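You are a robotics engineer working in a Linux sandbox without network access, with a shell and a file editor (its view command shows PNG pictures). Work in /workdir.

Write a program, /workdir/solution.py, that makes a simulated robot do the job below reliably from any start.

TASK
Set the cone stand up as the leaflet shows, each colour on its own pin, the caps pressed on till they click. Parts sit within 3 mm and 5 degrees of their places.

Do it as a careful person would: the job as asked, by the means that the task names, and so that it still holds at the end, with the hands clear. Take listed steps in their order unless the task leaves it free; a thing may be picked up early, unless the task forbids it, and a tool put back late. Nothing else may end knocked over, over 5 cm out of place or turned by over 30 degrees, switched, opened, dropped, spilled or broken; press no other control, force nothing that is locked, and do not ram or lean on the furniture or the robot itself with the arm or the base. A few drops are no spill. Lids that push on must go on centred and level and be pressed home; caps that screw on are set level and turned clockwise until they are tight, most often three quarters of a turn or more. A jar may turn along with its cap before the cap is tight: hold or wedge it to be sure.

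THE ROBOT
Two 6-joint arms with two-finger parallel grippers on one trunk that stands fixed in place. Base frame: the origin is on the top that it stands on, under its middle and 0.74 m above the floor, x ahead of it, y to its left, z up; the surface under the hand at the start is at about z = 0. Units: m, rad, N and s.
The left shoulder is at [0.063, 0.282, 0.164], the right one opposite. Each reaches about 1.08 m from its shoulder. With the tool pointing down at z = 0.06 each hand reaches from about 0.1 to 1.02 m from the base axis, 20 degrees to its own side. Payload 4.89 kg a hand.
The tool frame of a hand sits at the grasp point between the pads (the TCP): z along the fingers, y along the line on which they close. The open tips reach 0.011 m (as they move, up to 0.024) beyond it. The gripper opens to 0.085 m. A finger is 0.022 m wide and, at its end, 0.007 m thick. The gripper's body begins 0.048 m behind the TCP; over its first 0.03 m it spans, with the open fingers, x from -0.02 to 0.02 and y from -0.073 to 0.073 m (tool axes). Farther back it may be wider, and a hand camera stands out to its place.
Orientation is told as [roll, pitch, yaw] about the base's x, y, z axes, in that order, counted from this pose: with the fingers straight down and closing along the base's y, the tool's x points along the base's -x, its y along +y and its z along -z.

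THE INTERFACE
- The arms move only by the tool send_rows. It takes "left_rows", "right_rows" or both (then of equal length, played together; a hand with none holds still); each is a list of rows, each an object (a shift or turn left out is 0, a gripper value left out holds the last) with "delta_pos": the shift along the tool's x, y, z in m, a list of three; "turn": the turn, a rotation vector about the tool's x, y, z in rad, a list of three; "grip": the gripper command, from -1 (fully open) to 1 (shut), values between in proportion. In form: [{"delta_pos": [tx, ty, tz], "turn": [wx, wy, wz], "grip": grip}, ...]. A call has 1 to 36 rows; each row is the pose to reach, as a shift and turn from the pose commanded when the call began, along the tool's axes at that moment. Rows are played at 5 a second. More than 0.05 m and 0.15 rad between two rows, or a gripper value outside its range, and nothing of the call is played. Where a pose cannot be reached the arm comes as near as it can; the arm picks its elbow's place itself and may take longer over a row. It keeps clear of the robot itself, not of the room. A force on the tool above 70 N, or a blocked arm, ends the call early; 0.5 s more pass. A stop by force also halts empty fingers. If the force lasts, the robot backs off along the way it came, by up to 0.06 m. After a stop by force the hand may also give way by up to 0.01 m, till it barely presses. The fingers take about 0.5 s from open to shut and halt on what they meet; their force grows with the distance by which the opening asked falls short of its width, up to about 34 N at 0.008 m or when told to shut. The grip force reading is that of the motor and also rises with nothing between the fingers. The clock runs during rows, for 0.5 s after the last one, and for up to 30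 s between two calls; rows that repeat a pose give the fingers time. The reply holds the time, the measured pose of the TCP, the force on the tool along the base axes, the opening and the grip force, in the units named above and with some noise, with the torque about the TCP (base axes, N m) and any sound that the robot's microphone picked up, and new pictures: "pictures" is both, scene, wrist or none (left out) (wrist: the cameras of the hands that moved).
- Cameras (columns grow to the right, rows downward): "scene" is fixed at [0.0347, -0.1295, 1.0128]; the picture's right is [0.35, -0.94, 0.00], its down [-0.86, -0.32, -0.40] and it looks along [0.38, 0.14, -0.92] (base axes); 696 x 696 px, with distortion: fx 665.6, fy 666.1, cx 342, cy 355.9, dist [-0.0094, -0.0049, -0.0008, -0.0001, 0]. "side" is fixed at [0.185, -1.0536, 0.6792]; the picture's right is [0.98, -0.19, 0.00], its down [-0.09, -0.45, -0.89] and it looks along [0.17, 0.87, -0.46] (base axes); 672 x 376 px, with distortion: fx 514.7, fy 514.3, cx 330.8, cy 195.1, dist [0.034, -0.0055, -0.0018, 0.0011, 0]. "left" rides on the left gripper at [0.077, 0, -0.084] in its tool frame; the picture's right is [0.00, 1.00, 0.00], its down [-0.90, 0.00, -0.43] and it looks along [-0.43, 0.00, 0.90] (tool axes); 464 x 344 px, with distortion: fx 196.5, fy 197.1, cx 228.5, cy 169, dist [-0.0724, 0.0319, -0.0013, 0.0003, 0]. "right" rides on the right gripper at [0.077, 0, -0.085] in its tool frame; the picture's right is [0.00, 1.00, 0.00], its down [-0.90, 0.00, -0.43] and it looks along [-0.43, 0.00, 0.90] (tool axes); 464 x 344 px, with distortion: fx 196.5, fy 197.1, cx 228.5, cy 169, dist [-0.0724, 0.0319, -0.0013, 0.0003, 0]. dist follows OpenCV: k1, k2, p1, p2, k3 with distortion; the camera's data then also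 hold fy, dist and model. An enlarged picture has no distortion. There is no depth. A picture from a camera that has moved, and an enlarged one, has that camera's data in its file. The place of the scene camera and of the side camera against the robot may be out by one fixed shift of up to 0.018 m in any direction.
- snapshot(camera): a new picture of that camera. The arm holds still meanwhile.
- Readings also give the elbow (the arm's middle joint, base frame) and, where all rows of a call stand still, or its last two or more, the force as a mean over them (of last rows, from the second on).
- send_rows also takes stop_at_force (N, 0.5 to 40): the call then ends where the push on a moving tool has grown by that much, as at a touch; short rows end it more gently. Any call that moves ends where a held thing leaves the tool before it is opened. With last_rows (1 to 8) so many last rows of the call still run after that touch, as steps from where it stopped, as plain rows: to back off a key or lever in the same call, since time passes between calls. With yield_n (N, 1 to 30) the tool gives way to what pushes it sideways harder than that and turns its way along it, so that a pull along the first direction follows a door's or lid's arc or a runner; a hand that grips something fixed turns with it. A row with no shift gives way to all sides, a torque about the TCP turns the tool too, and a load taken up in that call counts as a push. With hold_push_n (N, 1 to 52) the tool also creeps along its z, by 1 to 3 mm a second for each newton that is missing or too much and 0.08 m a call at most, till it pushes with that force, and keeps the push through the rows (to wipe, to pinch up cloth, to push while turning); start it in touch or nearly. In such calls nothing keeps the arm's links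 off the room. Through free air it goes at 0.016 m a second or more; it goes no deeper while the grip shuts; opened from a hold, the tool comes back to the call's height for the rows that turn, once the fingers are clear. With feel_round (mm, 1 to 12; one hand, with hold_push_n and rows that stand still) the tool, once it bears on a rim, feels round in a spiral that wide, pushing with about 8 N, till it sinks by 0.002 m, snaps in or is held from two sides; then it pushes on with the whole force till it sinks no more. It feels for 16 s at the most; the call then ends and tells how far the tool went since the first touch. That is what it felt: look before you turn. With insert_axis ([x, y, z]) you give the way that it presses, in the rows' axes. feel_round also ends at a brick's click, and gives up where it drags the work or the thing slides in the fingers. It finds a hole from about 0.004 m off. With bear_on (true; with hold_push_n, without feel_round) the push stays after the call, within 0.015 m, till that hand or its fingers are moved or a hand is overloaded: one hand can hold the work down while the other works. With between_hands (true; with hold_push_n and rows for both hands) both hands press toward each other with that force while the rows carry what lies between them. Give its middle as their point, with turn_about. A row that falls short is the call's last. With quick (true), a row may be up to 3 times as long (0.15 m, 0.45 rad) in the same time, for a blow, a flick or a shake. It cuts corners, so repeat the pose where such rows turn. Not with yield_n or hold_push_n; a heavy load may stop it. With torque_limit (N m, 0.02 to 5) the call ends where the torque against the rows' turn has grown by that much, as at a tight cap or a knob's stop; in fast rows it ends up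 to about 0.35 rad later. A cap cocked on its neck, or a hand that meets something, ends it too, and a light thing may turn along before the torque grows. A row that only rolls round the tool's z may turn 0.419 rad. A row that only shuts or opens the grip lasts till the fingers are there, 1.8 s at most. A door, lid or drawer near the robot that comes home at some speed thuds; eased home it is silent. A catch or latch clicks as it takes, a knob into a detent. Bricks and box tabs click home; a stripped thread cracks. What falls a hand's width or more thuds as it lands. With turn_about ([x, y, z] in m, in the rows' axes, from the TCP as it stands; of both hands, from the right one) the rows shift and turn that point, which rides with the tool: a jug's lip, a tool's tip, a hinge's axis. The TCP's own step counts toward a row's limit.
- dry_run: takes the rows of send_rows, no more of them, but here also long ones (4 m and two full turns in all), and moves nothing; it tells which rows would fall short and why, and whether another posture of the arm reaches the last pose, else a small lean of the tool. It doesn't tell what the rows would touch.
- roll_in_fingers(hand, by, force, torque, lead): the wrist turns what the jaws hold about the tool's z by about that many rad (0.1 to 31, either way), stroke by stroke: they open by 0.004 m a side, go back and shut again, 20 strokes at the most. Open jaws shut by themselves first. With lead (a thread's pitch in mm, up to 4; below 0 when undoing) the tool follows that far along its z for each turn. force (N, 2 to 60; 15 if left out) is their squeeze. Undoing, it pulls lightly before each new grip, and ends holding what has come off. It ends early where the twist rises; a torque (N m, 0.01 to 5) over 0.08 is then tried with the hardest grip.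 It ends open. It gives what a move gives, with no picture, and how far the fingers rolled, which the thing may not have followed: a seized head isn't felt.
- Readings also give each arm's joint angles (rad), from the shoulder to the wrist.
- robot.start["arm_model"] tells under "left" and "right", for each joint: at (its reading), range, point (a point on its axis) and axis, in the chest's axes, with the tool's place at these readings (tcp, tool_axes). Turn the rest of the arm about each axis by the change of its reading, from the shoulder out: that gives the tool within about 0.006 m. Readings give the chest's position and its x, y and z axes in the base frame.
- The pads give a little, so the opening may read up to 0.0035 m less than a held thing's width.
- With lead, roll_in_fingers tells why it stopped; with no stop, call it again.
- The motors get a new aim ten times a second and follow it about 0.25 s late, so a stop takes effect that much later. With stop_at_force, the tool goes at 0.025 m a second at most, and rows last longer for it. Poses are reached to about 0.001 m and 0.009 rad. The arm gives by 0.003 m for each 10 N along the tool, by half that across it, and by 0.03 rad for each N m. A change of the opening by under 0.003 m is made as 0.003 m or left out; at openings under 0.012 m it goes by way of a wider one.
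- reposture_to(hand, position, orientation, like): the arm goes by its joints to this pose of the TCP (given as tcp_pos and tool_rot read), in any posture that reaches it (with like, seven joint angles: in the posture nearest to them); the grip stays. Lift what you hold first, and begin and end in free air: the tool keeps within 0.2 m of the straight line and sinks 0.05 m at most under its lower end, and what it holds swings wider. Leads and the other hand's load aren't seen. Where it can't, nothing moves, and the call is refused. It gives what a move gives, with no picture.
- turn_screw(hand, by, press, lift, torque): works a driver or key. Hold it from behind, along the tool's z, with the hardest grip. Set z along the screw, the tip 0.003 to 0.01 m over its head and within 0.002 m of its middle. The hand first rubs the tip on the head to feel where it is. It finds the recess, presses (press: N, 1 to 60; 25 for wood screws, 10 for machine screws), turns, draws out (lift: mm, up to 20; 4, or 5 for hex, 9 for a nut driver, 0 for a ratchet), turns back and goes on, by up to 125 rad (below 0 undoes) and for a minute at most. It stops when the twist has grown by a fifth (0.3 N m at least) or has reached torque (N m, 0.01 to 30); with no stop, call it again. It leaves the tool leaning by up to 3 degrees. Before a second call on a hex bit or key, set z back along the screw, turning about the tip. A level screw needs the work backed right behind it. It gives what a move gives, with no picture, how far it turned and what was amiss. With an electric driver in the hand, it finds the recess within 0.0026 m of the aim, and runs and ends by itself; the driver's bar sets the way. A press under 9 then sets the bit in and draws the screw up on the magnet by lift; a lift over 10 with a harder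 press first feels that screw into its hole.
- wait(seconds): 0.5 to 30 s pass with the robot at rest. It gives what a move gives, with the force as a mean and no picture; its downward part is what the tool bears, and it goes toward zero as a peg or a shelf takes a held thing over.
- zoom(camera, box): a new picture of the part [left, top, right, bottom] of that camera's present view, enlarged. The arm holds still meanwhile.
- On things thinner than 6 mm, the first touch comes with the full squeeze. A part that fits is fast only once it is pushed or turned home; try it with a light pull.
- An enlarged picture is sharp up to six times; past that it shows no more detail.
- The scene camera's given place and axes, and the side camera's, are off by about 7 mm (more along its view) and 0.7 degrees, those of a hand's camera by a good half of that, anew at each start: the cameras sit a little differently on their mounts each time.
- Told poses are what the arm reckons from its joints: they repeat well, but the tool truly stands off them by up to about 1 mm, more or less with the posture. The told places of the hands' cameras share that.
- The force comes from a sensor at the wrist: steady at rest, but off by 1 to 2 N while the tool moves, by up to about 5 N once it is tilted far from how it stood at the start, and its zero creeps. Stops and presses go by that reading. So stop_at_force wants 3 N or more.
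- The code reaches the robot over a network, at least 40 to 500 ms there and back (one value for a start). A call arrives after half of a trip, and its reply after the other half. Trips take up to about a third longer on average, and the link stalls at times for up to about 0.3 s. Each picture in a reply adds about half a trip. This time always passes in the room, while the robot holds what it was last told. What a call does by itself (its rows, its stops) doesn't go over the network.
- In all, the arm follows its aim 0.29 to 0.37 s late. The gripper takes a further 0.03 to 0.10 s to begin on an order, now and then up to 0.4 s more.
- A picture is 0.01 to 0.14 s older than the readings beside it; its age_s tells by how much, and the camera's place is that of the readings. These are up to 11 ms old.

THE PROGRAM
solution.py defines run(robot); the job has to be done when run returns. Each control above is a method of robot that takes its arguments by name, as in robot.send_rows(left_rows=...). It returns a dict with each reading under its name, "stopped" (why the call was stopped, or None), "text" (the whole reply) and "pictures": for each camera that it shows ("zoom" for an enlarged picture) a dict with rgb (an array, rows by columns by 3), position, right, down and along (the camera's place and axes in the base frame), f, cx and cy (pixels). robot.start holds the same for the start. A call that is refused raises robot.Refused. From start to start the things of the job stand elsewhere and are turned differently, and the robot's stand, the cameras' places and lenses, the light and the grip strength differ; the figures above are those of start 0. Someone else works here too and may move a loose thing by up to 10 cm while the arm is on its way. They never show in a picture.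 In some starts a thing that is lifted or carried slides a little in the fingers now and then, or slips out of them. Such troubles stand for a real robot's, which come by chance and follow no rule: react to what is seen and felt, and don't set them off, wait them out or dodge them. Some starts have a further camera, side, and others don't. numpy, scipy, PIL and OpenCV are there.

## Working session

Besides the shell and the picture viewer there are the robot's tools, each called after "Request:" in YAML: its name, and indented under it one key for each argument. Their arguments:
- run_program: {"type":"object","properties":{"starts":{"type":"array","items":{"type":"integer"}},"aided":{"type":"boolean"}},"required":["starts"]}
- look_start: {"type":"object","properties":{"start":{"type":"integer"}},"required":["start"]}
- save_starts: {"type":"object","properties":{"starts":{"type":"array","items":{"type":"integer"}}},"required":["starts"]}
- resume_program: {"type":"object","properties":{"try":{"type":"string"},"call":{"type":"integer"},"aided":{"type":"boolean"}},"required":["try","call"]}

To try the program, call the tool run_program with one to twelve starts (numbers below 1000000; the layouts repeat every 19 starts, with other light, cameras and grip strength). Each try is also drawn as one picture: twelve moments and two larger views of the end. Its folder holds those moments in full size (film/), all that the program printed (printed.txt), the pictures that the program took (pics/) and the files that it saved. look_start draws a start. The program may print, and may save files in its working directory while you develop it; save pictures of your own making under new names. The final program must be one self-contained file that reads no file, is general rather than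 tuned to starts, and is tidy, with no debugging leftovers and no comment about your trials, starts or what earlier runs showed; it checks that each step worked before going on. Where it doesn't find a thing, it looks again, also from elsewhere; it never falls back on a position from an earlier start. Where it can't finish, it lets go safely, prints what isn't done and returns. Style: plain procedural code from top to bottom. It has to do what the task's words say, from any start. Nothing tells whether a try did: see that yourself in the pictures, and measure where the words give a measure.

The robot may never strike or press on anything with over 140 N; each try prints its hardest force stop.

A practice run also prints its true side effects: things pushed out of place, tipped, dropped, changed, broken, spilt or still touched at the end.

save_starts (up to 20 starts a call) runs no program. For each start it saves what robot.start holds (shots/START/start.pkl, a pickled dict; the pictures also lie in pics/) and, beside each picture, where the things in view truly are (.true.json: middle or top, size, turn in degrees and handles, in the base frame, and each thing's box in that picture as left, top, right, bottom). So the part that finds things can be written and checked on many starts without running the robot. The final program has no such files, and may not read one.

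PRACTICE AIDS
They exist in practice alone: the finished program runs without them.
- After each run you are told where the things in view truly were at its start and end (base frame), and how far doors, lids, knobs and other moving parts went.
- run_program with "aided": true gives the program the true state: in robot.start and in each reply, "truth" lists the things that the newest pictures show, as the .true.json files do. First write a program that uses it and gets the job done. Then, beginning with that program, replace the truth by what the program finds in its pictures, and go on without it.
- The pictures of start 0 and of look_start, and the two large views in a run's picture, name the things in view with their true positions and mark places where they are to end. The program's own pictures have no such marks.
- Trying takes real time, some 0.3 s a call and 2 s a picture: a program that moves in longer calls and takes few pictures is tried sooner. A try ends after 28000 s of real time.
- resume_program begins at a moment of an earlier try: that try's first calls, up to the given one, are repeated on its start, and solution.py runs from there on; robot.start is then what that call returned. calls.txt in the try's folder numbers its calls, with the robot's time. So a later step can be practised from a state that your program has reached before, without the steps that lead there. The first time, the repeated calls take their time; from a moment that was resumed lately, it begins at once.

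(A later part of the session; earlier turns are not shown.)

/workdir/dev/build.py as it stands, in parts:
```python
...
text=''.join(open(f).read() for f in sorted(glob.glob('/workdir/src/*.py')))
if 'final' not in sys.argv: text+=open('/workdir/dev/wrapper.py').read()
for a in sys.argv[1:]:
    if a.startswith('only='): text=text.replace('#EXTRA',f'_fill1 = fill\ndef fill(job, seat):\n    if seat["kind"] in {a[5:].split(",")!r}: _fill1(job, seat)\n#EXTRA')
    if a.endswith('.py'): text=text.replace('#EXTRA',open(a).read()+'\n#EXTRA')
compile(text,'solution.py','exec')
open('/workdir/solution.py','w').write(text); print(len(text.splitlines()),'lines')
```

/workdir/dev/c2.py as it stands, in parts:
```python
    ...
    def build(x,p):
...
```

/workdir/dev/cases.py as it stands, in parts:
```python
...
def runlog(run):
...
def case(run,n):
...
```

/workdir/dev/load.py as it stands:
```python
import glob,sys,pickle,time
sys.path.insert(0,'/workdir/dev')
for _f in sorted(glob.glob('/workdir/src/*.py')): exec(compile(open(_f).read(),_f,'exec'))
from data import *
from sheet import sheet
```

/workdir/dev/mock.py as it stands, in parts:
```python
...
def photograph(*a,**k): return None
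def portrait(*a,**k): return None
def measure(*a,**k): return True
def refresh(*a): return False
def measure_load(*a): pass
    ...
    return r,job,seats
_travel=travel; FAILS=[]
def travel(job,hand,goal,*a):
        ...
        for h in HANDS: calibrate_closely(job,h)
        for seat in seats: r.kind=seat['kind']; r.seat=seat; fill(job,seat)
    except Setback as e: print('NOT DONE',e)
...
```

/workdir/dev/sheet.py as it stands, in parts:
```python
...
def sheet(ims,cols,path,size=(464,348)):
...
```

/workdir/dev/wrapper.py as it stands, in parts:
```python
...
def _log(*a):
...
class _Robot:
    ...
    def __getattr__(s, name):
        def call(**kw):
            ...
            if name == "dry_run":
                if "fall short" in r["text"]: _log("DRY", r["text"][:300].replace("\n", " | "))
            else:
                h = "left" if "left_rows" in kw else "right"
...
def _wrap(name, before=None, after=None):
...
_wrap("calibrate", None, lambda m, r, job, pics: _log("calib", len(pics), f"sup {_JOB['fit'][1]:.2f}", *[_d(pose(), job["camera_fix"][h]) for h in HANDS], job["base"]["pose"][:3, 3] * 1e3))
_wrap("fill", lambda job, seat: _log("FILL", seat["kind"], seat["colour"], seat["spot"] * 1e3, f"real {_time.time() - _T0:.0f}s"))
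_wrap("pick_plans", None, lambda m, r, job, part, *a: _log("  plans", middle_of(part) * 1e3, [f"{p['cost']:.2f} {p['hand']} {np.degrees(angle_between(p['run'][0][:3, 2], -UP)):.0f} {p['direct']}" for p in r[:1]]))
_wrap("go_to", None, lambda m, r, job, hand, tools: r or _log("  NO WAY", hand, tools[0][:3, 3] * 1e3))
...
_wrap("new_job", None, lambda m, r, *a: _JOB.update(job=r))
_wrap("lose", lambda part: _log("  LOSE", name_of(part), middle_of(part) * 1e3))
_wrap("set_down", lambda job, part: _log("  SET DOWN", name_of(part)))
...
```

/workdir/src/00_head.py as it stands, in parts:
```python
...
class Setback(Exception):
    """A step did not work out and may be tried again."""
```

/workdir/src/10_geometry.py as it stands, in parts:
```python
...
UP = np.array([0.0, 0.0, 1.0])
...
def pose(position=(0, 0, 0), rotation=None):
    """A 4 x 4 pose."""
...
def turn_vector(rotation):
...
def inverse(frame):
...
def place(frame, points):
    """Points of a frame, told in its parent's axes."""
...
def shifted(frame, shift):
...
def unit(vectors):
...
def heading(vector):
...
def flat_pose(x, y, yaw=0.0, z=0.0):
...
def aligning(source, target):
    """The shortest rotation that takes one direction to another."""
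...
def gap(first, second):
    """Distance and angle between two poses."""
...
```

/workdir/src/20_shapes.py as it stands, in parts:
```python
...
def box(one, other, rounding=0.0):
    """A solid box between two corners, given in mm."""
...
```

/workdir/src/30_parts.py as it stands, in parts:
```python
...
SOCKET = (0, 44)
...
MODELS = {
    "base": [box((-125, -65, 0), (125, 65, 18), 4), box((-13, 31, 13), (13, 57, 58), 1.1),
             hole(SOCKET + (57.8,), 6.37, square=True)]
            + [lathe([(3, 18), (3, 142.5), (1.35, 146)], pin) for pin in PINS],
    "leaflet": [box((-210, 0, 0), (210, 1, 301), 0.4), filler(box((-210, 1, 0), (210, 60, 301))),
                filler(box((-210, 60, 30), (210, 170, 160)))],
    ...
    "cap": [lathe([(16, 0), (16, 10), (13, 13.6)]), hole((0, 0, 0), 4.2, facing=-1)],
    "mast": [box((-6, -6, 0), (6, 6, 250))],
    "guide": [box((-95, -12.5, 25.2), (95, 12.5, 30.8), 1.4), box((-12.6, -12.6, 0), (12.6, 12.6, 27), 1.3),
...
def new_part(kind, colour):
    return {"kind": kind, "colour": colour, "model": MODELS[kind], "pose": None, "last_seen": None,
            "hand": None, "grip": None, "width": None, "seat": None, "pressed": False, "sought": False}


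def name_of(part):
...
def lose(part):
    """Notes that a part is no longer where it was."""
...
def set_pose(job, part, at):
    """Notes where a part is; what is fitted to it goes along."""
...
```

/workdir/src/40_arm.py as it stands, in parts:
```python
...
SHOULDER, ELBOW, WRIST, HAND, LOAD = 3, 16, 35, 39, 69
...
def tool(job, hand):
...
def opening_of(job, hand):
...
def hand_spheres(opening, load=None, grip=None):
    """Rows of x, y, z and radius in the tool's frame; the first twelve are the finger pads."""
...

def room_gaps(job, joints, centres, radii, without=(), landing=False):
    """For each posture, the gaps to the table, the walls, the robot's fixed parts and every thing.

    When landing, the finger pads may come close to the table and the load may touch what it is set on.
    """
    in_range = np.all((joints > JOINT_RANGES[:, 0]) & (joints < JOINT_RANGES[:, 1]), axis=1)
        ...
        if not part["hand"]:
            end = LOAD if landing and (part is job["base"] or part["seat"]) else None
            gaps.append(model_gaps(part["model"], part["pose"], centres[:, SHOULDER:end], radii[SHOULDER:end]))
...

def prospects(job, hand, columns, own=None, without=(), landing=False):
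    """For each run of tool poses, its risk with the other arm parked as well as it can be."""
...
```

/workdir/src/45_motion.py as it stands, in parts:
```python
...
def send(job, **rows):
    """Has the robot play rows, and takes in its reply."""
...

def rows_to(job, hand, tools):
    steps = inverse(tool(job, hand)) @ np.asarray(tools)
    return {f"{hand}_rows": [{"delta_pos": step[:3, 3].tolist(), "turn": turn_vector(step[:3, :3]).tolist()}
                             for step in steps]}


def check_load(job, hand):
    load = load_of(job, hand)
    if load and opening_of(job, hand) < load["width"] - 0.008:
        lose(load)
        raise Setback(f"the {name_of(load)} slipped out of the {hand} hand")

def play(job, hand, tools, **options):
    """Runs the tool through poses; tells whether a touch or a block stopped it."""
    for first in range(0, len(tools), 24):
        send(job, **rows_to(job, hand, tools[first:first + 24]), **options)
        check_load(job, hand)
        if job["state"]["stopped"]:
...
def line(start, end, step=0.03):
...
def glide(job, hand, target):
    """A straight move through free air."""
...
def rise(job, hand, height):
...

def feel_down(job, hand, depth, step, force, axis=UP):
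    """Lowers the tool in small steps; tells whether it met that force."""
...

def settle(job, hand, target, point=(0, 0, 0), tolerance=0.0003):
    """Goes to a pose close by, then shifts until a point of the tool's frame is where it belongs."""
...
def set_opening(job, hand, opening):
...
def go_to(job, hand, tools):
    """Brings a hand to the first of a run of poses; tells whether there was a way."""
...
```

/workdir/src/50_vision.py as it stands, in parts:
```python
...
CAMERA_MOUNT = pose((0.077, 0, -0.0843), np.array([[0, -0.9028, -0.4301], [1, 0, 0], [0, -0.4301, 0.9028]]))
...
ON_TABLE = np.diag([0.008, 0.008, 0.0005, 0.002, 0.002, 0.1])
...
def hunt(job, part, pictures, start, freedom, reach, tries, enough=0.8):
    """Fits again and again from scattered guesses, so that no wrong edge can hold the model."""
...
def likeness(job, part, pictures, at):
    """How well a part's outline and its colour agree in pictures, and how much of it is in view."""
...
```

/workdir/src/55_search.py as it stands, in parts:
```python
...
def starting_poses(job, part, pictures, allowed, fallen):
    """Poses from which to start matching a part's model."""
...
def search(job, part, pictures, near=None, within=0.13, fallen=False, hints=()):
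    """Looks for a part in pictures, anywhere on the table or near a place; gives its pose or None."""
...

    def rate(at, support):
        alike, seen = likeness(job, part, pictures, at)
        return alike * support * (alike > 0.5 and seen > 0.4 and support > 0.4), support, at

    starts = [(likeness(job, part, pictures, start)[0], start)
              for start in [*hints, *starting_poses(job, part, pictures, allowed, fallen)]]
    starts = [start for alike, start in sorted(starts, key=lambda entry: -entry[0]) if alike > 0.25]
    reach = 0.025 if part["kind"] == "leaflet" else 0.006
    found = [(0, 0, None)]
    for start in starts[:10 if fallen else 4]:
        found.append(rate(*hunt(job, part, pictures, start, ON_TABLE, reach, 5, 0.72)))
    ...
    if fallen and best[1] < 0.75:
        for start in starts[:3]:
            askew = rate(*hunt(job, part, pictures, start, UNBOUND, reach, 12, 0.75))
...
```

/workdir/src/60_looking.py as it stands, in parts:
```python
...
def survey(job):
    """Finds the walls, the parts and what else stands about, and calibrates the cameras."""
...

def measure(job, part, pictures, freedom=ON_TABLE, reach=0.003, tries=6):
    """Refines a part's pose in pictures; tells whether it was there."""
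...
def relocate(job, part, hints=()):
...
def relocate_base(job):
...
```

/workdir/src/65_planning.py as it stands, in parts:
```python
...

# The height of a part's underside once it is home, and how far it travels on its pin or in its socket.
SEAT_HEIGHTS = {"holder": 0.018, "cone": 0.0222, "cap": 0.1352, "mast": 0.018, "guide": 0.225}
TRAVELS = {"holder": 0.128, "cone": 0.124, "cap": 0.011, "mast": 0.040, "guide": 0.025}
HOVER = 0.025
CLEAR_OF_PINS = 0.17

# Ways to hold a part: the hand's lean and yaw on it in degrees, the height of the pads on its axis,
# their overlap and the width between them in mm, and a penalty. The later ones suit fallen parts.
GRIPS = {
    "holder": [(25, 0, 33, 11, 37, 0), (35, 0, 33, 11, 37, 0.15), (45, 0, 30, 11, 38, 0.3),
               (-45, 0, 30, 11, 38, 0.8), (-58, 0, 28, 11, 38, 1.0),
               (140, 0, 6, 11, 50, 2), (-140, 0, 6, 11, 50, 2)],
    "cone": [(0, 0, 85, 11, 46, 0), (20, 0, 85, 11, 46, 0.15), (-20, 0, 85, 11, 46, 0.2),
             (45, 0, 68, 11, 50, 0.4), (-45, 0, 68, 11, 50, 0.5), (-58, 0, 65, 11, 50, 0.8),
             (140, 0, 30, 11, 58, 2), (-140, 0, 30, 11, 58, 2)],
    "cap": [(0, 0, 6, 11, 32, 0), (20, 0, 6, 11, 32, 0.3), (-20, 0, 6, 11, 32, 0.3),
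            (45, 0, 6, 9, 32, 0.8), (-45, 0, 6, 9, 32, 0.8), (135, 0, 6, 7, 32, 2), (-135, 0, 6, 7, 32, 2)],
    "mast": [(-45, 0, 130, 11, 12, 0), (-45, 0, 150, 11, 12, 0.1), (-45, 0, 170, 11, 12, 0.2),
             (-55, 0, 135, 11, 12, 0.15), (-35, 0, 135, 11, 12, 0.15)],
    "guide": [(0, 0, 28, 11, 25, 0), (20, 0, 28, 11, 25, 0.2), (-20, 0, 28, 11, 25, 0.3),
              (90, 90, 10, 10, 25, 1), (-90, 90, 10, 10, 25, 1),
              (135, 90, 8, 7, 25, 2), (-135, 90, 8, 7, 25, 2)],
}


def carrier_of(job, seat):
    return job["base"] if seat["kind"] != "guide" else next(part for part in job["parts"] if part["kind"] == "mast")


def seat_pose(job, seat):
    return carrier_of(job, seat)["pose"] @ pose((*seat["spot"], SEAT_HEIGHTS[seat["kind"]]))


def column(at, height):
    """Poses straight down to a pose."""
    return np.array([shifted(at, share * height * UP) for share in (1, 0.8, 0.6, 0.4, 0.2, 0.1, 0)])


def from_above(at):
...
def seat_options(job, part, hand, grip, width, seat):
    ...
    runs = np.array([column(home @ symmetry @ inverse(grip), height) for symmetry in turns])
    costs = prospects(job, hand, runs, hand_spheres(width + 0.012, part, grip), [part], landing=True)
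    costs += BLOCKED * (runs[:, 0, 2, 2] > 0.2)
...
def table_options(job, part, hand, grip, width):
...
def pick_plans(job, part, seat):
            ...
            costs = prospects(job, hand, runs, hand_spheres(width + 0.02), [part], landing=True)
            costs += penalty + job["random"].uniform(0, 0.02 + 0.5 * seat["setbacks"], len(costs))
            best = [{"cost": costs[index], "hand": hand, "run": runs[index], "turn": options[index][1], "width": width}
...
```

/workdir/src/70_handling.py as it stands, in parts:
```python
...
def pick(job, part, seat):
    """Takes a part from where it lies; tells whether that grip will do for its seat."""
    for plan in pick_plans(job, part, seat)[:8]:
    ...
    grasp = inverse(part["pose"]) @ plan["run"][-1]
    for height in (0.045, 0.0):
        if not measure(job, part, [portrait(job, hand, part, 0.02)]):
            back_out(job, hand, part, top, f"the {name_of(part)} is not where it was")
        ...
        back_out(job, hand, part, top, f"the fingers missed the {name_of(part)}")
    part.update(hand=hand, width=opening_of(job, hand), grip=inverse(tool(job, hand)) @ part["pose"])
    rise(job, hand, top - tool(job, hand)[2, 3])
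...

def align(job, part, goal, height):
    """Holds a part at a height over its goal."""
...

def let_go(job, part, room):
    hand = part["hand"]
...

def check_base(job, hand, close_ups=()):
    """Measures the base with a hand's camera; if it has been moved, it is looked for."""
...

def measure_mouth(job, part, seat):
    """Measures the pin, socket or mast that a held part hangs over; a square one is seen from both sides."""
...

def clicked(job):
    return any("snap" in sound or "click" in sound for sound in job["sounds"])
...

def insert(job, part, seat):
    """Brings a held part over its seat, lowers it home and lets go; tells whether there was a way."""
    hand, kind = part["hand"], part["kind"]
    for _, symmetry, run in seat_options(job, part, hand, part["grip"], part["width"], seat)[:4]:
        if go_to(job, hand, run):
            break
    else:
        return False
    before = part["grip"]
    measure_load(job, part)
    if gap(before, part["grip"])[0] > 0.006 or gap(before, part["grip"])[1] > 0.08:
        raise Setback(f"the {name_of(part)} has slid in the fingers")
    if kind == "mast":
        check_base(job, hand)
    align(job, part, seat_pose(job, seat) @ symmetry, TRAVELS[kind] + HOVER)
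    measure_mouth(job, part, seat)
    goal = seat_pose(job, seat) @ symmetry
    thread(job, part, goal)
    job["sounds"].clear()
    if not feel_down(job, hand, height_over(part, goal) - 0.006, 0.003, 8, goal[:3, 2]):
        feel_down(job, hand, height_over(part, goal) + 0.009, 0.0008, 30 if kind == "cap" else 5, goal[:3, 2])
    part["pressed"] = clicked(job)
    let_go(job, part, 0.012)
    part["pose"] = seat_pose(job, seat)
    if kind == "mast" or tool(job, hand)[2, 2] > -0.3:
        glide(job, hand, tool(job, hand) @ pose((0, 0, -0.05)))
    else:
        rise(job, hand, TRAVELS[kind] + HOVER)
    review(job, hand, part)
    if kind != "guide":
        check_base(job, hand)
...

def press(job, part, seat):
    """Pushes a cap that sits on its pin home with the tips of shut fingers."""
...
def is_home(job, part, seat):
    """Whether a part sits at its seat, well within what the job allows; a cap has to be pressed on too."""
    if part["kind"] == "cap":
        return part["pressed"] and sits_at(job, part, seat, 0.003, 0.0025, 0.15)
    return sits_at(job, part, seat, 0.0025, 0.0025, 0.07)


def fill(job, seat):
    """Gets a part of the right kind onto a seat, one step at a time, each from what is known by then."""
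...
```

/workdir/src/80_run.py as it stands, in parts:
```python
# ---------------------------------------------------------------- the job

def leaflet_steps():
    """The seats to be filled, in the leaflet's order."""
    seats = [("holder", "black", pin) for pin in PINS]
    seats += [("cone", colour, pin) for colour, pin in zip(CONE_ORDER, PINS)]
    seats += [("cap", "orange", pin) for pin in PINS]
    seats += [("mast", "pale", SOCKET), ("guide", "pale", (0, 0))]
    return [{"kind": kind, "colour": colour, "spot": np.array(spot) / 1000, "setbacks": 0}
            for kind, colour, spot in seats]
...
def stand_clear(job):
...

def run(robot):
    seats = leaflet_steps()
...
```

```bash
cd /workdir && grep "mast " runs/012_start{38,40,42,43,44}/dev.log | grep " B\[" | cut -c1-130; python3 - <<'EOF'
exec(open('/workdir/dev/cases.py').read())
import re
ims=[]
for s in (38,40,43):
    ns=[int(re.search(r'm#(\d+)',l)[1]) for l in open(f'/workdir/runs/012_start{s}/dev.log') if ' mast ' in l and ' B[' in l and 'm#' in l]
    L=runlog(f'012_start{s}')
    ims+=[cv2.imdecode(L['shots'][i],1)[:,:,::-1] for i in (ns[0],ns[1],ns[1]+1)]
sheet(ims,3,'/workdir/view/a.png')
EOF
```

```text
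runs/012_start38/dev.log:[534|870]   m#95 mast 0.90/1 [0.9 0.1 0. ] [ 2 -2 -1] B[-0.1 44.9 18. ]
runs/012_start38/dev.log:[566|922]   m#101 mast 0.81/1 [-0.2 -3.  -3.4] [ -6  -2 -13] B[ 2.9 44.8 14.6]
runs/012_start40/dev.log:[684|1246]   m#125 mast 0.97/1 [-0.4  0.3 -0.8] [6 1 1] B[-0.3 43.7 17.2]
runs/012_start40/dev.log:[715|1296]   m#131 mast 0.73/13 [ 0.2  0.8 -1.4] [-5 -3 17] B[-1.3 44.3 15.8]
runs/012_start42/dev.log:[554|884]   m#102 mast 0.88/1 [0.6 0.7 0. ] [ 5 -3  0] B[-0.7 44.6 18. ]
runs/012_start42/dev.log:[598|937]   m#108 mast 0.69/13 [ 0.5 -3.4 -1.8] [-10   0 -19] B[ 3.  43.8 15.7]
runs/012_start43/dev.log:[541|745]   m#101 mast 0.55/13 [ 0.   0.1 -0.2] [  2 -14   9] B[ 0.  44.  17.8]
runs/012_start43/dev.log:[615|845]   m#118 mast 0.91/1 [0. 1. 0.] [ 7  1 -1] B[ 0.2 45.  18. ]
runs/012_start43/dev.log:[647|888]   m#124 mast 0.70/13 [-0.4  0.3 -1.3] [0 1 3] B[-0.2 46.  16.1]
runs/012_start44/dev.log:[701|923]   m#107 mast 0.70/13 [ 2.1  0.5 -2.2] [-2 -5 15] B[-2.1 43.6 15.8]
```

View /workdir/view/a.png

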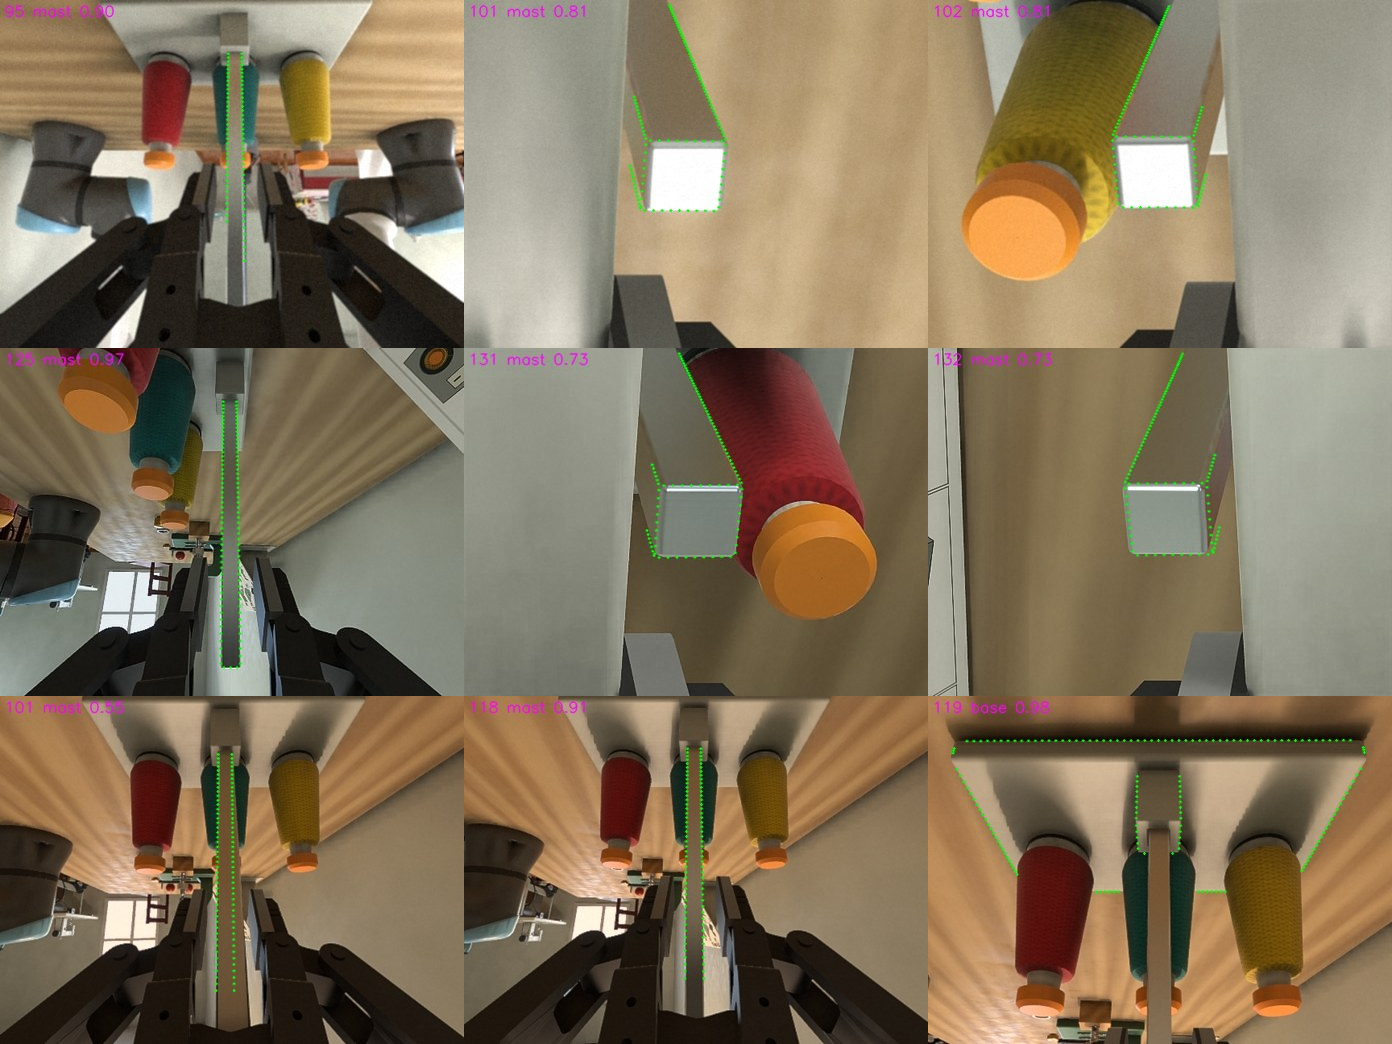

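```bash
cd /workdir && export OMP_NUM_THREADS=1; python3 - <<'EOF'
exec(open('/workdir/dev/cases.py').read())
import re
runs=['012_start38','012_start40','012_start42','012_start43','012_start44','011_start25','011_start4']
for rnd in (0,0.5,0.8,1.1):
    MODELS['mast']=[box((-6,-6,0),(6,6,250),rnd)]
    out=[]
    for r in runs:
        d=glob.glob(f'/workdir/runs/{r}')[0]
        ns=[int(re.search(r'm#(\d+)',l)[1]) for l in open(d+'/dev.log') if ' mast ' in l and ' B[' in l and 'm#' in l]
        job,part,pics,a=case(r,ns[-1]); part['model']=MODELS['mast']
        at,sup=hunt(job,part,pics,a[0],np.diag([0.002,0.002,0.001,0.008,0.008,0.02]),0.003,12,0.9)
        rel=inverse(job['base']['pose'])@at
        out.append(f"{sup:.2f}{place(rel,(0,0,.25))*1e3-(0,44,268)}{turn_vector(rel[:3,:3])[2]*1e3:.0f}")
    print(rnd,*out)
EOF
```

```text
0 0.81[ 2.  -0.3 -3.4]-6 0.73[-1.  -0.2 -2.2]23 0.69[ 1.8 -0.9 -2.3]-21 0.70[-0.1  0.5 -1.9]-0 0.70[-1.  -0.9 -2.2]15 0.79[-1.8  0.3 -2.1]-20 0.71[ 0.3 -2.  -0.5]22
0.5 0.84[ 1.7 -0.2 -2.5]2 0.88[-0.6 -0.2 -1.3]22 0.82[ 1.5 -0.7 -1.5]41 0.82[-0.4  0.4 -1.2]-34 0.87[-0.7 -0.9 -1.8]24 0.90[-0.9  0.1 -0.3]-28 0.69[0.5 0.9 0.3]-33
0.8 0.95[ 1.4 -0.1 -1.8]19 0.88[-0.4 -0.1 -0.7]10 0.86[ 1.3 -0.8 -0.9]20 0.82[-0.8  0.5 -0.3]-21 0.85[-0.5 -0.9 -1.2]13 0.94[-0.7  0.   0.2]-16 0.73[0.5 0.7 0.9]-23
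1.1 0.95[ 1.3 -0.1 -1.4]14 1.00[-0.2 -0.  -0. ]-6 0.90[ 1.1 -0.8 -0.4]5 0.89[-1.1  0.6  0.6]-5 0.90[-0.3 -0.8 -1.2]-5 0.94[-0.6  0.   0.7]-6 0.78[0.3 0.4 0.3]-9
```

```bash
cd /workdir && sed -n '/FILL mast/,/FILL guide/p' runs/012_start43/dev.log | grep -v DRY | cut -c1-120
```

```text
[462|656] FILL mast pale [ 0. 44.] real 321s
[462|656]   plans [222.4  33.7   5.7] ['0.49 right 45 True']
[470|668]   m#85 mast 1.00/1 [ 1.9 -1.3 -0.1] [0 0 1] 
[473|673]   m#86 mast 0.94/1 [-0.2 -0.8 -0.2] [0 0 2] 
[478|680]   m#87 mast* 0.72/5 [ 0.4 -1.8 -0.1] [ 8  3 -7] 
[479|680]   m#88 mast* 1.00/1 [ 1.8 -2.5 16.2] [ 5 35 -9] 
[483|688]   m#89 mast* 0.85/2 [ 1.1  2.7 -1.3] [-7  9  7] 
[484|688]   m#90 base 1.00/1 [ 0.5  0.6 -0.6] [0 0 4] 
[495|698]   m#91 base 0.86/1 [0.4 0.3 0.5] [-1  4 -4] 
[496|698]   m#94 mast* 0.70/5 [ 2.4  0.2 -2.1] [ 0 17  0] 
[497|698]   m#95 mast* 0.97/1 [ -1.2  -0.5 -19. ] [ 3 21 -5] 
[503|705]   m#96 mast* 0.88/1 [-0.4  0.3 -0.3] [ 2 -2 -3] 
[509|712]   down 8.0 stop=True F=[-2.1, 0.6, 1.4] B[ 0.8 43.7 61.4]
[511|713]   m#97 mast* 0.89/1 [ 0.1 -0.2 -0.5] [0 2 0] 
[517|718]   m#98 mast* 0.93/1 [ 0.1 -0.2 -0.7] [ 0  2 -1] 
[523|725]   down 8.0 stop=True F=[-2.6, 0.7, 1.2] B[ 1.  43.5 61.8]
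[525|726]   m#99 mast* 0.93/1 [-0.  -0.5 -0.5] [ 1  1 -2] 
[531|732]   m#100 mast* 0.96/1 [ 0.   0.1 -0.6] [0 1 0] 
[537|741]   down 8.0 stop=False F=[-4.0, 4.2, 32.9] B[ 0.9 42.  54.8]
[538|743]   down 30.8 stop=True F=[-2.8, 1.5, 0.0] B[ 0.8 42.6 44.9]
[541|745]   m#101 mast 0.55/13 [ 0.   0.1 -0.2] [  2 -14   9] B[ 0.  44.  17.8]
[541|745]   LOSE mast [448.7 -34.  143. ]
[542|745]   m#102 base 0.89/1 [ 0.  -1.5 -0.2] [1 0 2] 
[546|749]   reply None thud, thud [-0.6, -0.6, -0.5] [0.3523, -0.0092, 0.305] 0.0847
[550|757]   search #103 mast [407.  112.4   5.5] up -0.00
[561|774]   search #105 mast [406.6 112.1   5.4] up -0.00
[561|774]   plans [406.6 112.1   5.4] ['0.89 right 45 True']
[568|786]   m#108 mast 1.00/1 [ 0.8  0.5 -0.1] [0 0 2] 
[571|791]   m#109 mast 0.96/1 [ 0.6 -0.4 -0.2] [0 0 1] 
[576|797]   m#110 mast* 0.80/4 [-1.7 -0.1  1.7] [  3 -13  -2] 
[578|797]   no route right [445.3 -14.6 329.3]
[585|811]   m#111 mast* 0.94/1 [ 0.2  0.9 -0.2] [-2  2  2] 
[586|811]   m#112 base 1.00/1 [-0.1  0.9 -0.3] [0 0 1] 
[597|821]   m#113 base 0.81/1 [ 0.1 -0.1 -0.3] [-2  1 -5] 
[598|821]   m#116 mast* 0.98/1 [ 1.7 -0.1 -1.7] [ 1 13 -1] 
[604|827]   m#117 mast* 0.94/1 [ 0.6  0.  -0.8] [ 1  5 -1] 
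[610|836]   down 8.0 stop=False F=[-2.3, 1.6, -0.5] B[-0.  44.  52.1]
[611|839]   down 28.1 stop=False F=[-2.1, 0.9, -0.2] B[-0.1 44.  24. ]
[612|842]   down 15.0 stop=True F=[-2.5, 0.7, 0.8] B[ 0.  44.  19.1]
[615|845]   m#118 mast 0.91/1 [0. 1. 0.] [ 7  1 -1] B[ 0.2 45.  18. ]
[616|845]   m#119 base 0.98/1 [ 0.3 -0.7  0.5] [1 0 2] 
[616|845] FILL guide pale [0. 0.] real 410s
```

```bash
cd /workdir && python3 --version && python3 - <<'EOF'
def sub(path, old, new):
    t=open(path).read()
    assert t.count(old)==1, (path, old, t.count(old))
    open(path,'w').write(t.replace(old,new))
def between(path, a, b, new):
    t=open(path).read(); i=t.index(a); j=t.index(b,i) if b else len(t)
    open(path,'w').write(t[:i]+new+t[j:])

p='src/30_parts.py'
sub(p,'"mast": [box((-6, -6, 0), (6, 6, 250))],','"mast": [box((-6, -6, 0), (6, 6, 250), 1.1)],')
sub(p,'''"hand": None, "grip": None, "width": None, "seat": None, "pressed": False, "sought": False}''',
'''"sought": False, "hand": None, "grip": None, "width": None, "direct": False, "bound_for": None,
            "seat": None, "pressed": False}''')

p='src/40_arm.py'
sub(p,'''def room_gaps(job, joints, centres, radii, without=(), landing=False):''','''def room_gaps(job, joints, centres, radii, without=(), landing=None):''')
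sub(p,'''    When landing, the finger pads may come close to the table and the load may touch what it is set on.
''','''    When landing, on "table" or "stand", the pads may come close to the table and the load may touch that.
''')
sub(p,'''end = LOAD if landing and (part''','''end = LOAD if landing == "stand" and (part''')
sub(p,'''own=None, without=(), landing=False):''','''own=None, without=(), landing=None):''')

p='src/45_motion.py'
between(p,'def rows_to','def check_load','''def rows_to(job, hand, tools):
    """Rows through a run of poses; their turns go on smoothly past half a revolution."""
    rows, spin = [], np.zeros(3)
    for step in inverse(tool(job, hand)) @ np.asarray(tools):
        short = turn_vector(step[:3, :3])
        spin = min(short, short - 2 * np.pi * unit(short), key=lambda vector: np.linalg.norm(vector - spin))
        rows.append({"delta_pos": step[:3, 3].tolist(), "turn": spin.tolist()})
    return {f"{hand}_rows": rows}


''')
between(p,'def feel_down','def settle','''def feel_down(job, hand, depth, step, force):
    """Lowers the tool in small steps and tells whether it met that force; it is left unstrained."""
    if depth <= 0:
        return False
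    start = tool(job, hand)
    if play(job, hand, line(start, shifted(start, -depth * UP), step), stop_at_force=force):
        return True
    strain = tool(job, hand)[2, 3] - (start[2, 3] - depth)
    if strain > 0.002:
        play(job, hand, [shifted(tool(job, hand), strain * UP)])
    return False


''')
sub(p,'''    for first in range(0, len(tools), 24):
        send(job, **rows_to(job, hand, tools[first:first + 24]), **options)
''','''    most = 36 if options else 24
    for first in range(0, len(tools), most):
        send(job, **rows_to(job, hand, tools[first:first + most]), **options)
''')

p='src/55_search.py'
between(p,'    def rate(at, support):','    reach = 0.025','''    def rate(at, support):
        alike, seen = likeness(job, part, pictures, at)
        if part["kind"] == "mast" and abs(at[2, 2]) > 0.9:
            alike = support - 0.2  # Upright, it mirrors the table, so its colour tells nothing.
        return alike * support * (alike > 0.5 and seen > 0.4 and support > 0.4), support, at

    starts = [(likeness(job, part, pictures, start)[0], start)
              for start in starting_poses(job, part, pictures, allowed, fallen)]
    starts = [*hints] + [start for alike, start in sorted(starts, key=lambda entry: -entry[0]) if alike > 0.25]
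''')
sub(p,'for start in starts[:10 if fallen else 4]:','for start in starts[:12 if fallen else 4]:')
sub(p,'for start in starts[:3]:','for start in starts[:3 + len(hints)]:')

p='src/60_looking.py'
between(p,'def measure(job','def refresh','''def measure(job, part, pictures, freedom=ON_TABLE, reach=0.003, tries=6, enough=0.8):
    """Refines a part's pose in pictures; tells whether it was there."""
    at, support = hunt(job, part, pictures, part["pose"], freedom, reach, tries, enough)
    if support > 0.65:
        set_pose(job, part, at)
    return support > 0.65


def eye_of(job, hand):
    return (tool(job, hand) @ CAMERA_MOUNT @ job["camera_fix"][hand])[:3, 3]


def stretch_sight(job, mast, factor):
    """Moves the held mast's lower end along the camera's line of sight, swinging it about the pads."""
    eye, tip, axis = eye_of(job, mast["hand"]), mast["pose"][:3, 3], mast["pose"][:3, 2]
    pads = tip + axis * (axis @ (place(tool(job, mast["hand"]), (0, 0, 0.013)) - tip))
    tip = eye + factor * (tip - eye)
    set_pose(job, mast, pose(tip, aligning(axis, unit(pads - tip)) @ mast["pose"][:3, :3]))


def measure_tip(job, mast):
    """Finds in which direction the held mast's lower end is seen; its distance is only told by touch."""
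    hand, tip, along = mast["hand"], mast["pose"][:3, 3], mast["pose"][:3, 2]
    across, eye = tool(job, hand)[:3, 1], eye_of(job, hand)
    axes = np.c_[np.cross(across, along), across, along]
    freedom = block_diag(axes * (0.0002, 0.0015, 0.006), axes * (0.015, 0.04, 0.01))
    if not measure(job, mast, [photograph(job, hand, tip, 0.035)], freedom, 0.003, 30, 0.92):
        raise Setback("the mast cannot be made out in the fingers")
    stretch_sight(job, mast, np.linalg.norm(tip - eye) / np.linalg.norm(mast["pose"][:3, 3] - eye))


def measure_load(job, part):
    """Finds how a part sits between the pads, where it may have slid or swivelled."""
    if part["kind"] == "mast":
        return measure_tip(job, part)
    hand = part["hand"]
    axes = tool(job, hand)[:3, :3]
    pictures = [portrait(job, hand, part, 0.008)]
    firm = block_diag(axes * (0.001, 0.002, 0.001), axes * (0.015, 0.015, 0.015))
    at, support = hunt(job, part, pictures, part["pose"], firm, 0.002, 4)
    if support > 0.76:
        return set_pose(job, part, at)
    pictures = [portrait(job, hand, part, 0.025)]
    loose = block_diag(axes * (0.005, 0.002, 0.007), axes * (0.04, 0.12, 0.04))
    if not measure(job, part, pictures, loose, 0.003, 60):
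        raise Setback(f"the {name_of(part)} cannot be made out in the fingers")


''')

p='src/65_planning.py'
between(p,'# The height of a part','def column','''# The height of a part's underside once it is home, and how far it travels on its pin or in its socket.
SEAT_HEIGHTS = {"holder": 0.018, "cone": 0.0222, "cap": 0.1352, "mast": 0.018, "guide": 0.243}
TRAVELS = {"holder": 0.128, "cone": 0.124, "cap": 0.011, "mast": 0.040, "guide": 0.025}
HOVER = 0.025
CLEAR_OF_PINS = 0.17


def both_ways(*grips):
    return [(sign * lean, *rest) for lean, *rest in grips for sign in (1, -1)]


# Ways to hold a part: the hand's lean and yaw on it in degrees, the height of the pads on its axis,
# their overlap and the width between them in mm, and a penalty. The later ones suit fallen parts.
GRIPS = {
    "holder": [(25, 0, 33, 11, 37, 0), (35, 0, 33, 11, 37, 0.15), (45, 0, 30, 11, 38, 0.3),
               (-45, 0, 30, 11, 38, 0.8), (-58, 0, 28, 11, 38, 1.0)]
              + both_ways((0, 0, 30, 11, 37, 1), (80, 0, 23, 11, 39, 1.5), (105, 0, 23, 11, 39, 1.5),
                          (135, 0, 6, 11, 50, 2), (160, 0, 6, 11, 50, 2.2)),
    "cone": [(0, 0, 85, 11, 46, 0)]
            + both_ways((20, 0, 85, 11, 46, 0.2), (45, 0, 68, 11, 50, 0.4), (58, 0, 65, 11, 50, 0.7),
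                        (75, 0, 62, 11, 51, 1.2), (96, 0, 58, 11, 52, 1.5), (115, 0, 50, 11, 54, 2),
                        (145, 0, 30, 11, 58, 2.5)),
    "cap": [(0, 0, 6, 11, 32, 0)]
           + both_ways((20, 0, 6, 11, 32, 0.3), (45, 0, 6, 9, 32, 0.8), (58, 0, 6, 9, 32, 1.2),
                       (90, 0, 7, 9, 32, 2), (135, 0, 6, 9, 32, 2), (150, 0, 6, 9, 32, 2.2), (175, 0, 6, 9, 32, 2.5)),
    "mast": [(-45, 0, 130, 11, 12, 0), (-45, 0, 150, 11, 12, 0.1), (-45, 0, 170, 11, 12, 0.2),
             (-55, 0, 135, 11, 12, 0.15), (-35, 0, 135, 11, 12, 0.15), (-65, 0, 115, 11, 12, 2)],
    "guide": [(0, 0, 28, 11, 25, 0), (20, 0, 28, 11, 25, 0.2), (-20, 0, 28, 11, 25, 0.3)]
             + both_ways((45, 0, 28, 11, 25, 0.8), (90, 90, 10, 10, 25, 1), (135, 90, 8, 7, 25, 2),
                         (175, 90, 8, 11, 25, 2.5)),
}


def seat_pose(job, seat):
    return job["base"]["pose"] @ pose((*seat["spot"], SEAT_HEIGHTS[seat["kind"]]))


''')
t=open(p).read()
t=t.replace('hand_spheres(width + 0.012, part, grip), [part], landing=True)','hand_spheres(width + 0.012, part, grip), [part], "stand")')
t=t.replace('[part], landing=True)','[part], "table")')
open(p,'w').write(t)

p='src/70_handling.py'
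between(p,'    part.update(hand=hand, width','def align','''    part.update(hand=hand, width=opening_of(job, hand), grip=inverse(tool(job, hand)) @ part["pose"],
                direct=plan["direct"], bound_for=seat)
    rise(job, hand, top - tool(job, hand)[2, 3])


''')
sub(p,'"""Takes a part from where it lies; tells whether that grip will do for its seat."""','"""Takes a part from where it lies."""')
sub(p,'''    for height in (0.045, 0.0):
        if not measure(job, part, [portrait(job, hand, part, 0.02)]):''','''    for height, reach in ((0.045, 0.006), (0.0, 0.003)):
        if not measure(job, part, [portrait(job, hand, part, 0.02)], ON_TABLE, reach, 12):''')
between(p,'def let_go','def check_base','''def lower(job, part, goal, height, step, force):
    """Lowers a held part to a height over its goal; tells whether it met that force on the way."""
    return feel_down(job, part["hand"], height_over(part, goal) - height, step, force)


def let_go(job, part, room):
    hand = part["hand"]
    set_opening(job, hand, part["width"] + room)
    part["hand"] = None


def withdraw(job, hand, height):
    """Takes the open hand off a part: upward, or backward where the hand lies flat or has the part above it."""
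    if height and tool(job, hand)[2, 2] < -0.3:
        rise(job, hand, height)
    else:
        glide(job, hand, tool(job, hand) @ pose((0, 0, -0.05)))


def set_down(job, part):
    """Puts a held part on a free spot of the table, the way that it is best taken up again."""
    def outlook(option):
        plans = pick_plans(job, dict(part, pose=option[1], hand=None), part["bound_for"])
        return option[0] + (plans[0]["cost"] if plans else 50)

    hand = part["hand"]
    for _, goal, run in sorted(table_options(job, part, hand, part["grip"], part["width"])[:20], key=outlook)[:6]:
        if go_to(job, hand, run):
            break
    else:
        raise Setback(f"there is no place to set the {name_of(part)} down")
    measure_load(job, part)
    align(job, part, shifted(goal, 0.02 * UP), 0)
    feel_down(job, hand, 0.028, 0.0008, 4)
    let_go(job, part, 0.016)
    part["pose"] = goal
    rise(job, hand, 0.08)


''')
between(p,'def measure_mouth','def clicked','''def measure_seat(job, part, seat):
    """Measures the pin, socket or mast that a held part hangs over, and gives the part's place on it."""
    hand, here = part["hand"], tool(job, part["hand"])
    mouth = place(seat_pose(job, seat), TRAVELS[part["kind"]] * UP)
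    pictures = []
    if part["kind"] in ("mast", "guide"):
        for side in (-0.03, 0.03):
            glide(job, hand, here @ pose((0, side, 0)))
            pictures.append(photograph(job, hand, mouth, 0.025))
        glide(job, hand, here)
    else:
        pictures.append(photograph(job, hand, mouth, 0.03))
    if part["kind"] != "guide":
        check_base(job, hand, pictures)
        return seat_pose(job, seat)
    mast = next(other for other in job["parts"] if other["kind"] == "mast")
    if not measure(job, mast, pictures, np.diag([0.002, 0.002, 0.001, 0.005, 0.005, 0.02]), tries=12, enough=0.88):
        relocate_base(job)
        lose(mast)
        raise Setback("the mast is not where it was")
    top = place(mast["pose"], (0, 0, 0.25))
    return flat_pose(*top[:2], heading(mast["pose"][:3, 0]), top[2] - TRAVELS["guide"])


def thread(job, part, goal):
    """Feeds a held part onto its pin or into its socket, trying beside the aim where it meets the rim."""
    hand, mouth = part["hand"], TRAVELS[part["kind"]]
    inside = mouth - (0.018 if part["kind"] == "mast" else 0.003)
    sideways = unit(tool(job, hand)[:3, 1] * (1, 1, 0))
    for along, across in ((0, 0), (0, 0), (1, 0), (-1, 0), (0, 0.8), (0, -0.8), (2, 0), (-2, 0)):
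        aim = shifted(goal, (along * np.cross(sideways, UP) + across * sideways) / 1000)
        for height, step in ((mouth + 0.004, 0.0015), (inside - 0.003, 0.0007)):
            measure_load(job, part)
            align(job, part, aim, height_over(part, goal))
            if lower(job, part, goal, height, step, 5):
                break
        if height_over(part, goal) < inside:
            return
        if part["kind"] == "mast":
            eye_height = place(inverse(goal), eye_of(job, hand))[2]
            stretch_sight(job, part, (eye_height - mouth) / (eye_height - height_over(part, goal)))
        rise(job, hand, max(0.004, mouth + 0.008 - height_over(part, goal)))
    rise(job, hand, HOVER)
    raise Setback(f"the {name_of(part)} does not go in")


''')
between(p,'def insert','def press','''def insert(job, part, seat):
    """Brings a held part over its seat, lowers it home and lets go."""
    hand, kind = part["hand"], part["kind"]
    for _, symmetry, run in seat_options(job, part, hand, part["grip"], part["width"], seat)[:4]:
        if go_to(job, hand, run):
            break
    else:
        part["direct"] = False
        raise Setback(f"the {name_of(part)} cannot be brought to its place in this grip")
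    before = part["grip"]
    measure_load(job, part)
    if gap(before, part["grip"])[0] > 0.006 or gap(before, part["grip"])[1] > 0.08:
        raise Setback(f"the {name_of(part)} has slid in the fingers")
    if kind == "mast":
        check_base(job, hand)
    align(job, part, seat_pose(job, seat) @ symmetry, TRAVELS[kind] + HOVER)
    goal = measure_seat(job, part, seat) @ symmetry
    thread(job, part, goal)
    job["sounds"].clear()
    if not lower(job, part, goal, 0.006, 0.003, 8):
        lower(job, part, goal, -0.009, 0.0008, 30 if kind == "cap" else 5)
    part["pressed"] = clicked(job)
    let_go(job, part, 0.012)
    part["pose"] = seat_pose(job, seat)
    withdraw(job, hand, 0 if kind == "mast" else TRAVELS[kind] + HOVER)
    review(job, hand, part)
    check_base(job, hand)


''')
between(p,'def fill',None,'''def advance(job, seat):
    """Takes one step toward filling a seat, chosen from what is known by now."""
    loose = [part for part in job["parts"][2:] if not part["seat"]]
    fitting = [part for part in loose if (part["kind"], part["colour"]) == (seat["kind"], seat["colour"])]
    found = [part for part in fitting if part["pose"] is not None]
    missing = [part for part in loose if part["pose"] is None and not part["sought"]]
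    if missing or not found:
        part = (missing or fitting)[0]
        return relocate(job, part, [seat_pose(job, seat)] * (part["kind"] == seat["kind"]))
    part = min(found, key=lambda part: (not part["hand"], not sits_at(job, part, seat, 0.02, 0.15, 0.5),
                                        part["pose"][2, 2] > 0.9))
    held = next((other for other in loose if other["hand"]), None)
    if part is not held and is_home(job, part, seat):
        part.update(pose=seat_pose(job, seat) @ offset_from(job, part, seat), seat=seat)
    elif part is held and part["direct"]:
        measure_load(job, part)
        insert(job, part, seat)
    elif held:
        measure_load(job, held)
        set_down(job, held)
    elif part["kind"] == "cap" and sits_at(job, part, seat, 0.003, 0.009, 0.2):
        press(job, part, seat)
    else:
        pick(job, part, seat)


''')
sub(p,'''    return sits_at(job, part, seat, 0.0025, 0.0025, 0.07)''','''    return sits_at(job, part, seat, 0.0028, 0.0028, 0.08)''')
sub(p,'"""Whether a part sits at its seat, well within what the job allows; a cap has to be pressed on too."""','"""Whether a part sits at its seat as closely as the job asks; a cap has to be pressed on too."""')
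t=open('src/65_planning.py').read()
t=t.replace('0.02 + 0.5 * seat["setbacks"]','0.02 + 0.15 * seat["steps"]')
open('src/65_planning.py','w').write(t)

p='src/80_run.py'
sub(p,'("guide", "pale", (0, 0))]','("guide", "pale", SOCKET)]')
sub(p,'"setbacks": 0}','"steps": 0}')
sub(p,'''# ---------------------------------------------------------------- the job
''','''# ---------------------------------------------------------------- the job

MOST_STEPS = 30

''')
between(p,'def run(robot)',None,'''def open_seats(job, seats):
    return [seat for seat in seats if not any(part["seat"] is seat for part in job["parts"])]


def assemble(job, seats):
    """Fills the seats in their order; a step that goes wrong is followed by one that makes up for it."""
    while open_seats(job, seats):
        seat = open_seats(job, seats)[0]
        if seat["steps"] >= MOST_STEPS:
            raise Setback(f"the {name_of(seat)} could not be fitted")
        try:
            advance(job, seat)
        except Setback as setback:
            print(f"{setback}; trying again")
        seat["steps"] += 1


def run(robot):
    seats = leaflet_steps()
    job = new_job(robot, seats)
    try:
        survey(job)
        assemble(job, seats)
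    except Setback as setback:
        print(f"Stopping: {setback}")
    stand_clear(job)
    undone = [name_of(seat) for seat in open_seats(job, seats)]
    print("Not done: " + ", ".join(undone) if undone else "The cone stand is set up.")
''')

# dev helpers
sub('dev/wrapper.py','''_wrap("fill", lambda job, seat: _log("FILL", seat["kind"], seat["colour"], seat["spot"] * 1e3, f"real {_time.time() - _T0:.0f}s"))''',
'''_wrap("advance", lambda job, seat: seat["steps"] or _log("FILL", seat["kind"], seat["colour"], seat["spot"] * 1e3, f"real {_time.time() - _T0:.0f}s"))''')
sub('dev/wrapper.py','''lambda m, r, job, part, *a: _log("  plans"''','''lambda m, r, job, part, *a: any(part is p for p in job["parts"]) and _log("  plans"''')
sub('dev/wrapper.py','''_wrap("lose",''','''_wrap("stretch_sight", lambda job, part, f: abs(f - 1) > 0.003 and _log(f"  stretch {(f - 1) * 190:.1f}mm"))
_wrap("press", lambda job, part, seat: _log("  PRESS"))
_wrap("lose",''')
sub('dev/wrapper.py','''r["text"][:300].replace("\\n", " | ")''','''r["text"][:150].replace("\\n", " | ")''')
sub('dev/build.py','''f'_fill1 = fill\\ndef fill(job, seat):\\n    if seat["kind"] in {a[5:].split(",")!r}: _fill1(job, seat)\\n#EXTRA')''','''f'_open1 = open_seats\\ndef open_seats(job, seats):\\n    return [s for s in _open1(job, seats) if s["kind"] in {a[5:].split(",")!r}]\\n#EXTRA')''')
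sub('dev/mock.py','''        for seat in seats: r.kind=seat['kind']; r.seat=seat; fill(job,seat)''','''        assemble(job,seats)''')
sub('dev/mock.py','''_travel=travel;''','''_advance=advance
def advance(job,seat): job['robot'].seat=seat; _advance(job,seat)
_travel=travel;''')
EOF
export OMP_NUM_THREADS=1;  (python3 dev/mock.py 0 1 2 3 4 5 6 7 8 > /tmp/m1.txt 2>&1 &) ; python3 dev/mock.py 9 10 11 12 13 14 15 16 17 > /tmp/m2.txt 2>&1; sleep 10; cut -c1-120 /tmp/m1.txt /tmp/m2.txt | head -40
```

```text
Python 3.13.15
0 calls 262 rows 1904 10s failed routes []
1 calls 266 rows 1983 15s failed routes [('right', [0.42, -0.54, 0.43]), ('right', [0.27, -0.42, 0.49]), ('right', [0.44
2 calls 264 rows 1988 10s failed routes []
3 calls 267 rows 1941 9s failed routes []
no side look
4 calls 265 rows 1938 10s failed routes []
5 calls 261 rows 1782 9s failed routes []
6 calls 262 rows 1956 9s failed routes []
no side look
7 calls 267 rows 1928 14s failed routes [('right', [0.36, -0.5, 0.42]), ('right', [0.36, -0.5, 0.42]), ('right', [0.42, 
8 calls 263 rows 1882 12s failed routes [('left', [0.41, 0.29, 0.43]), ('left', [0.22, 0.29, 0.49])]
9 calls 266 rows 1992 11s failed routes []
the cap cannot be brought to its place in this grip; trying again
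10 calls 278 rows 2070 71s failed routes [('left', [0.34, -0.13, 0.2]), ('left', [0.41, 0.29, 0.43]), ('left', [0.36, 0.
11 calls 257 rows 1934 9s failed routes []
no side look
12 calls 264 rows 1921 9s failed routes []
13 calls 255 rows 1827 9s failed routes []
14 calls 264 rows 1850 9s failed routes []
15 calls 259 rows 1802 11s failed routes []
16 calls 261 rows 1839 11s failed routes []
17 calls 262 rows 1858 10s failed routes []
```

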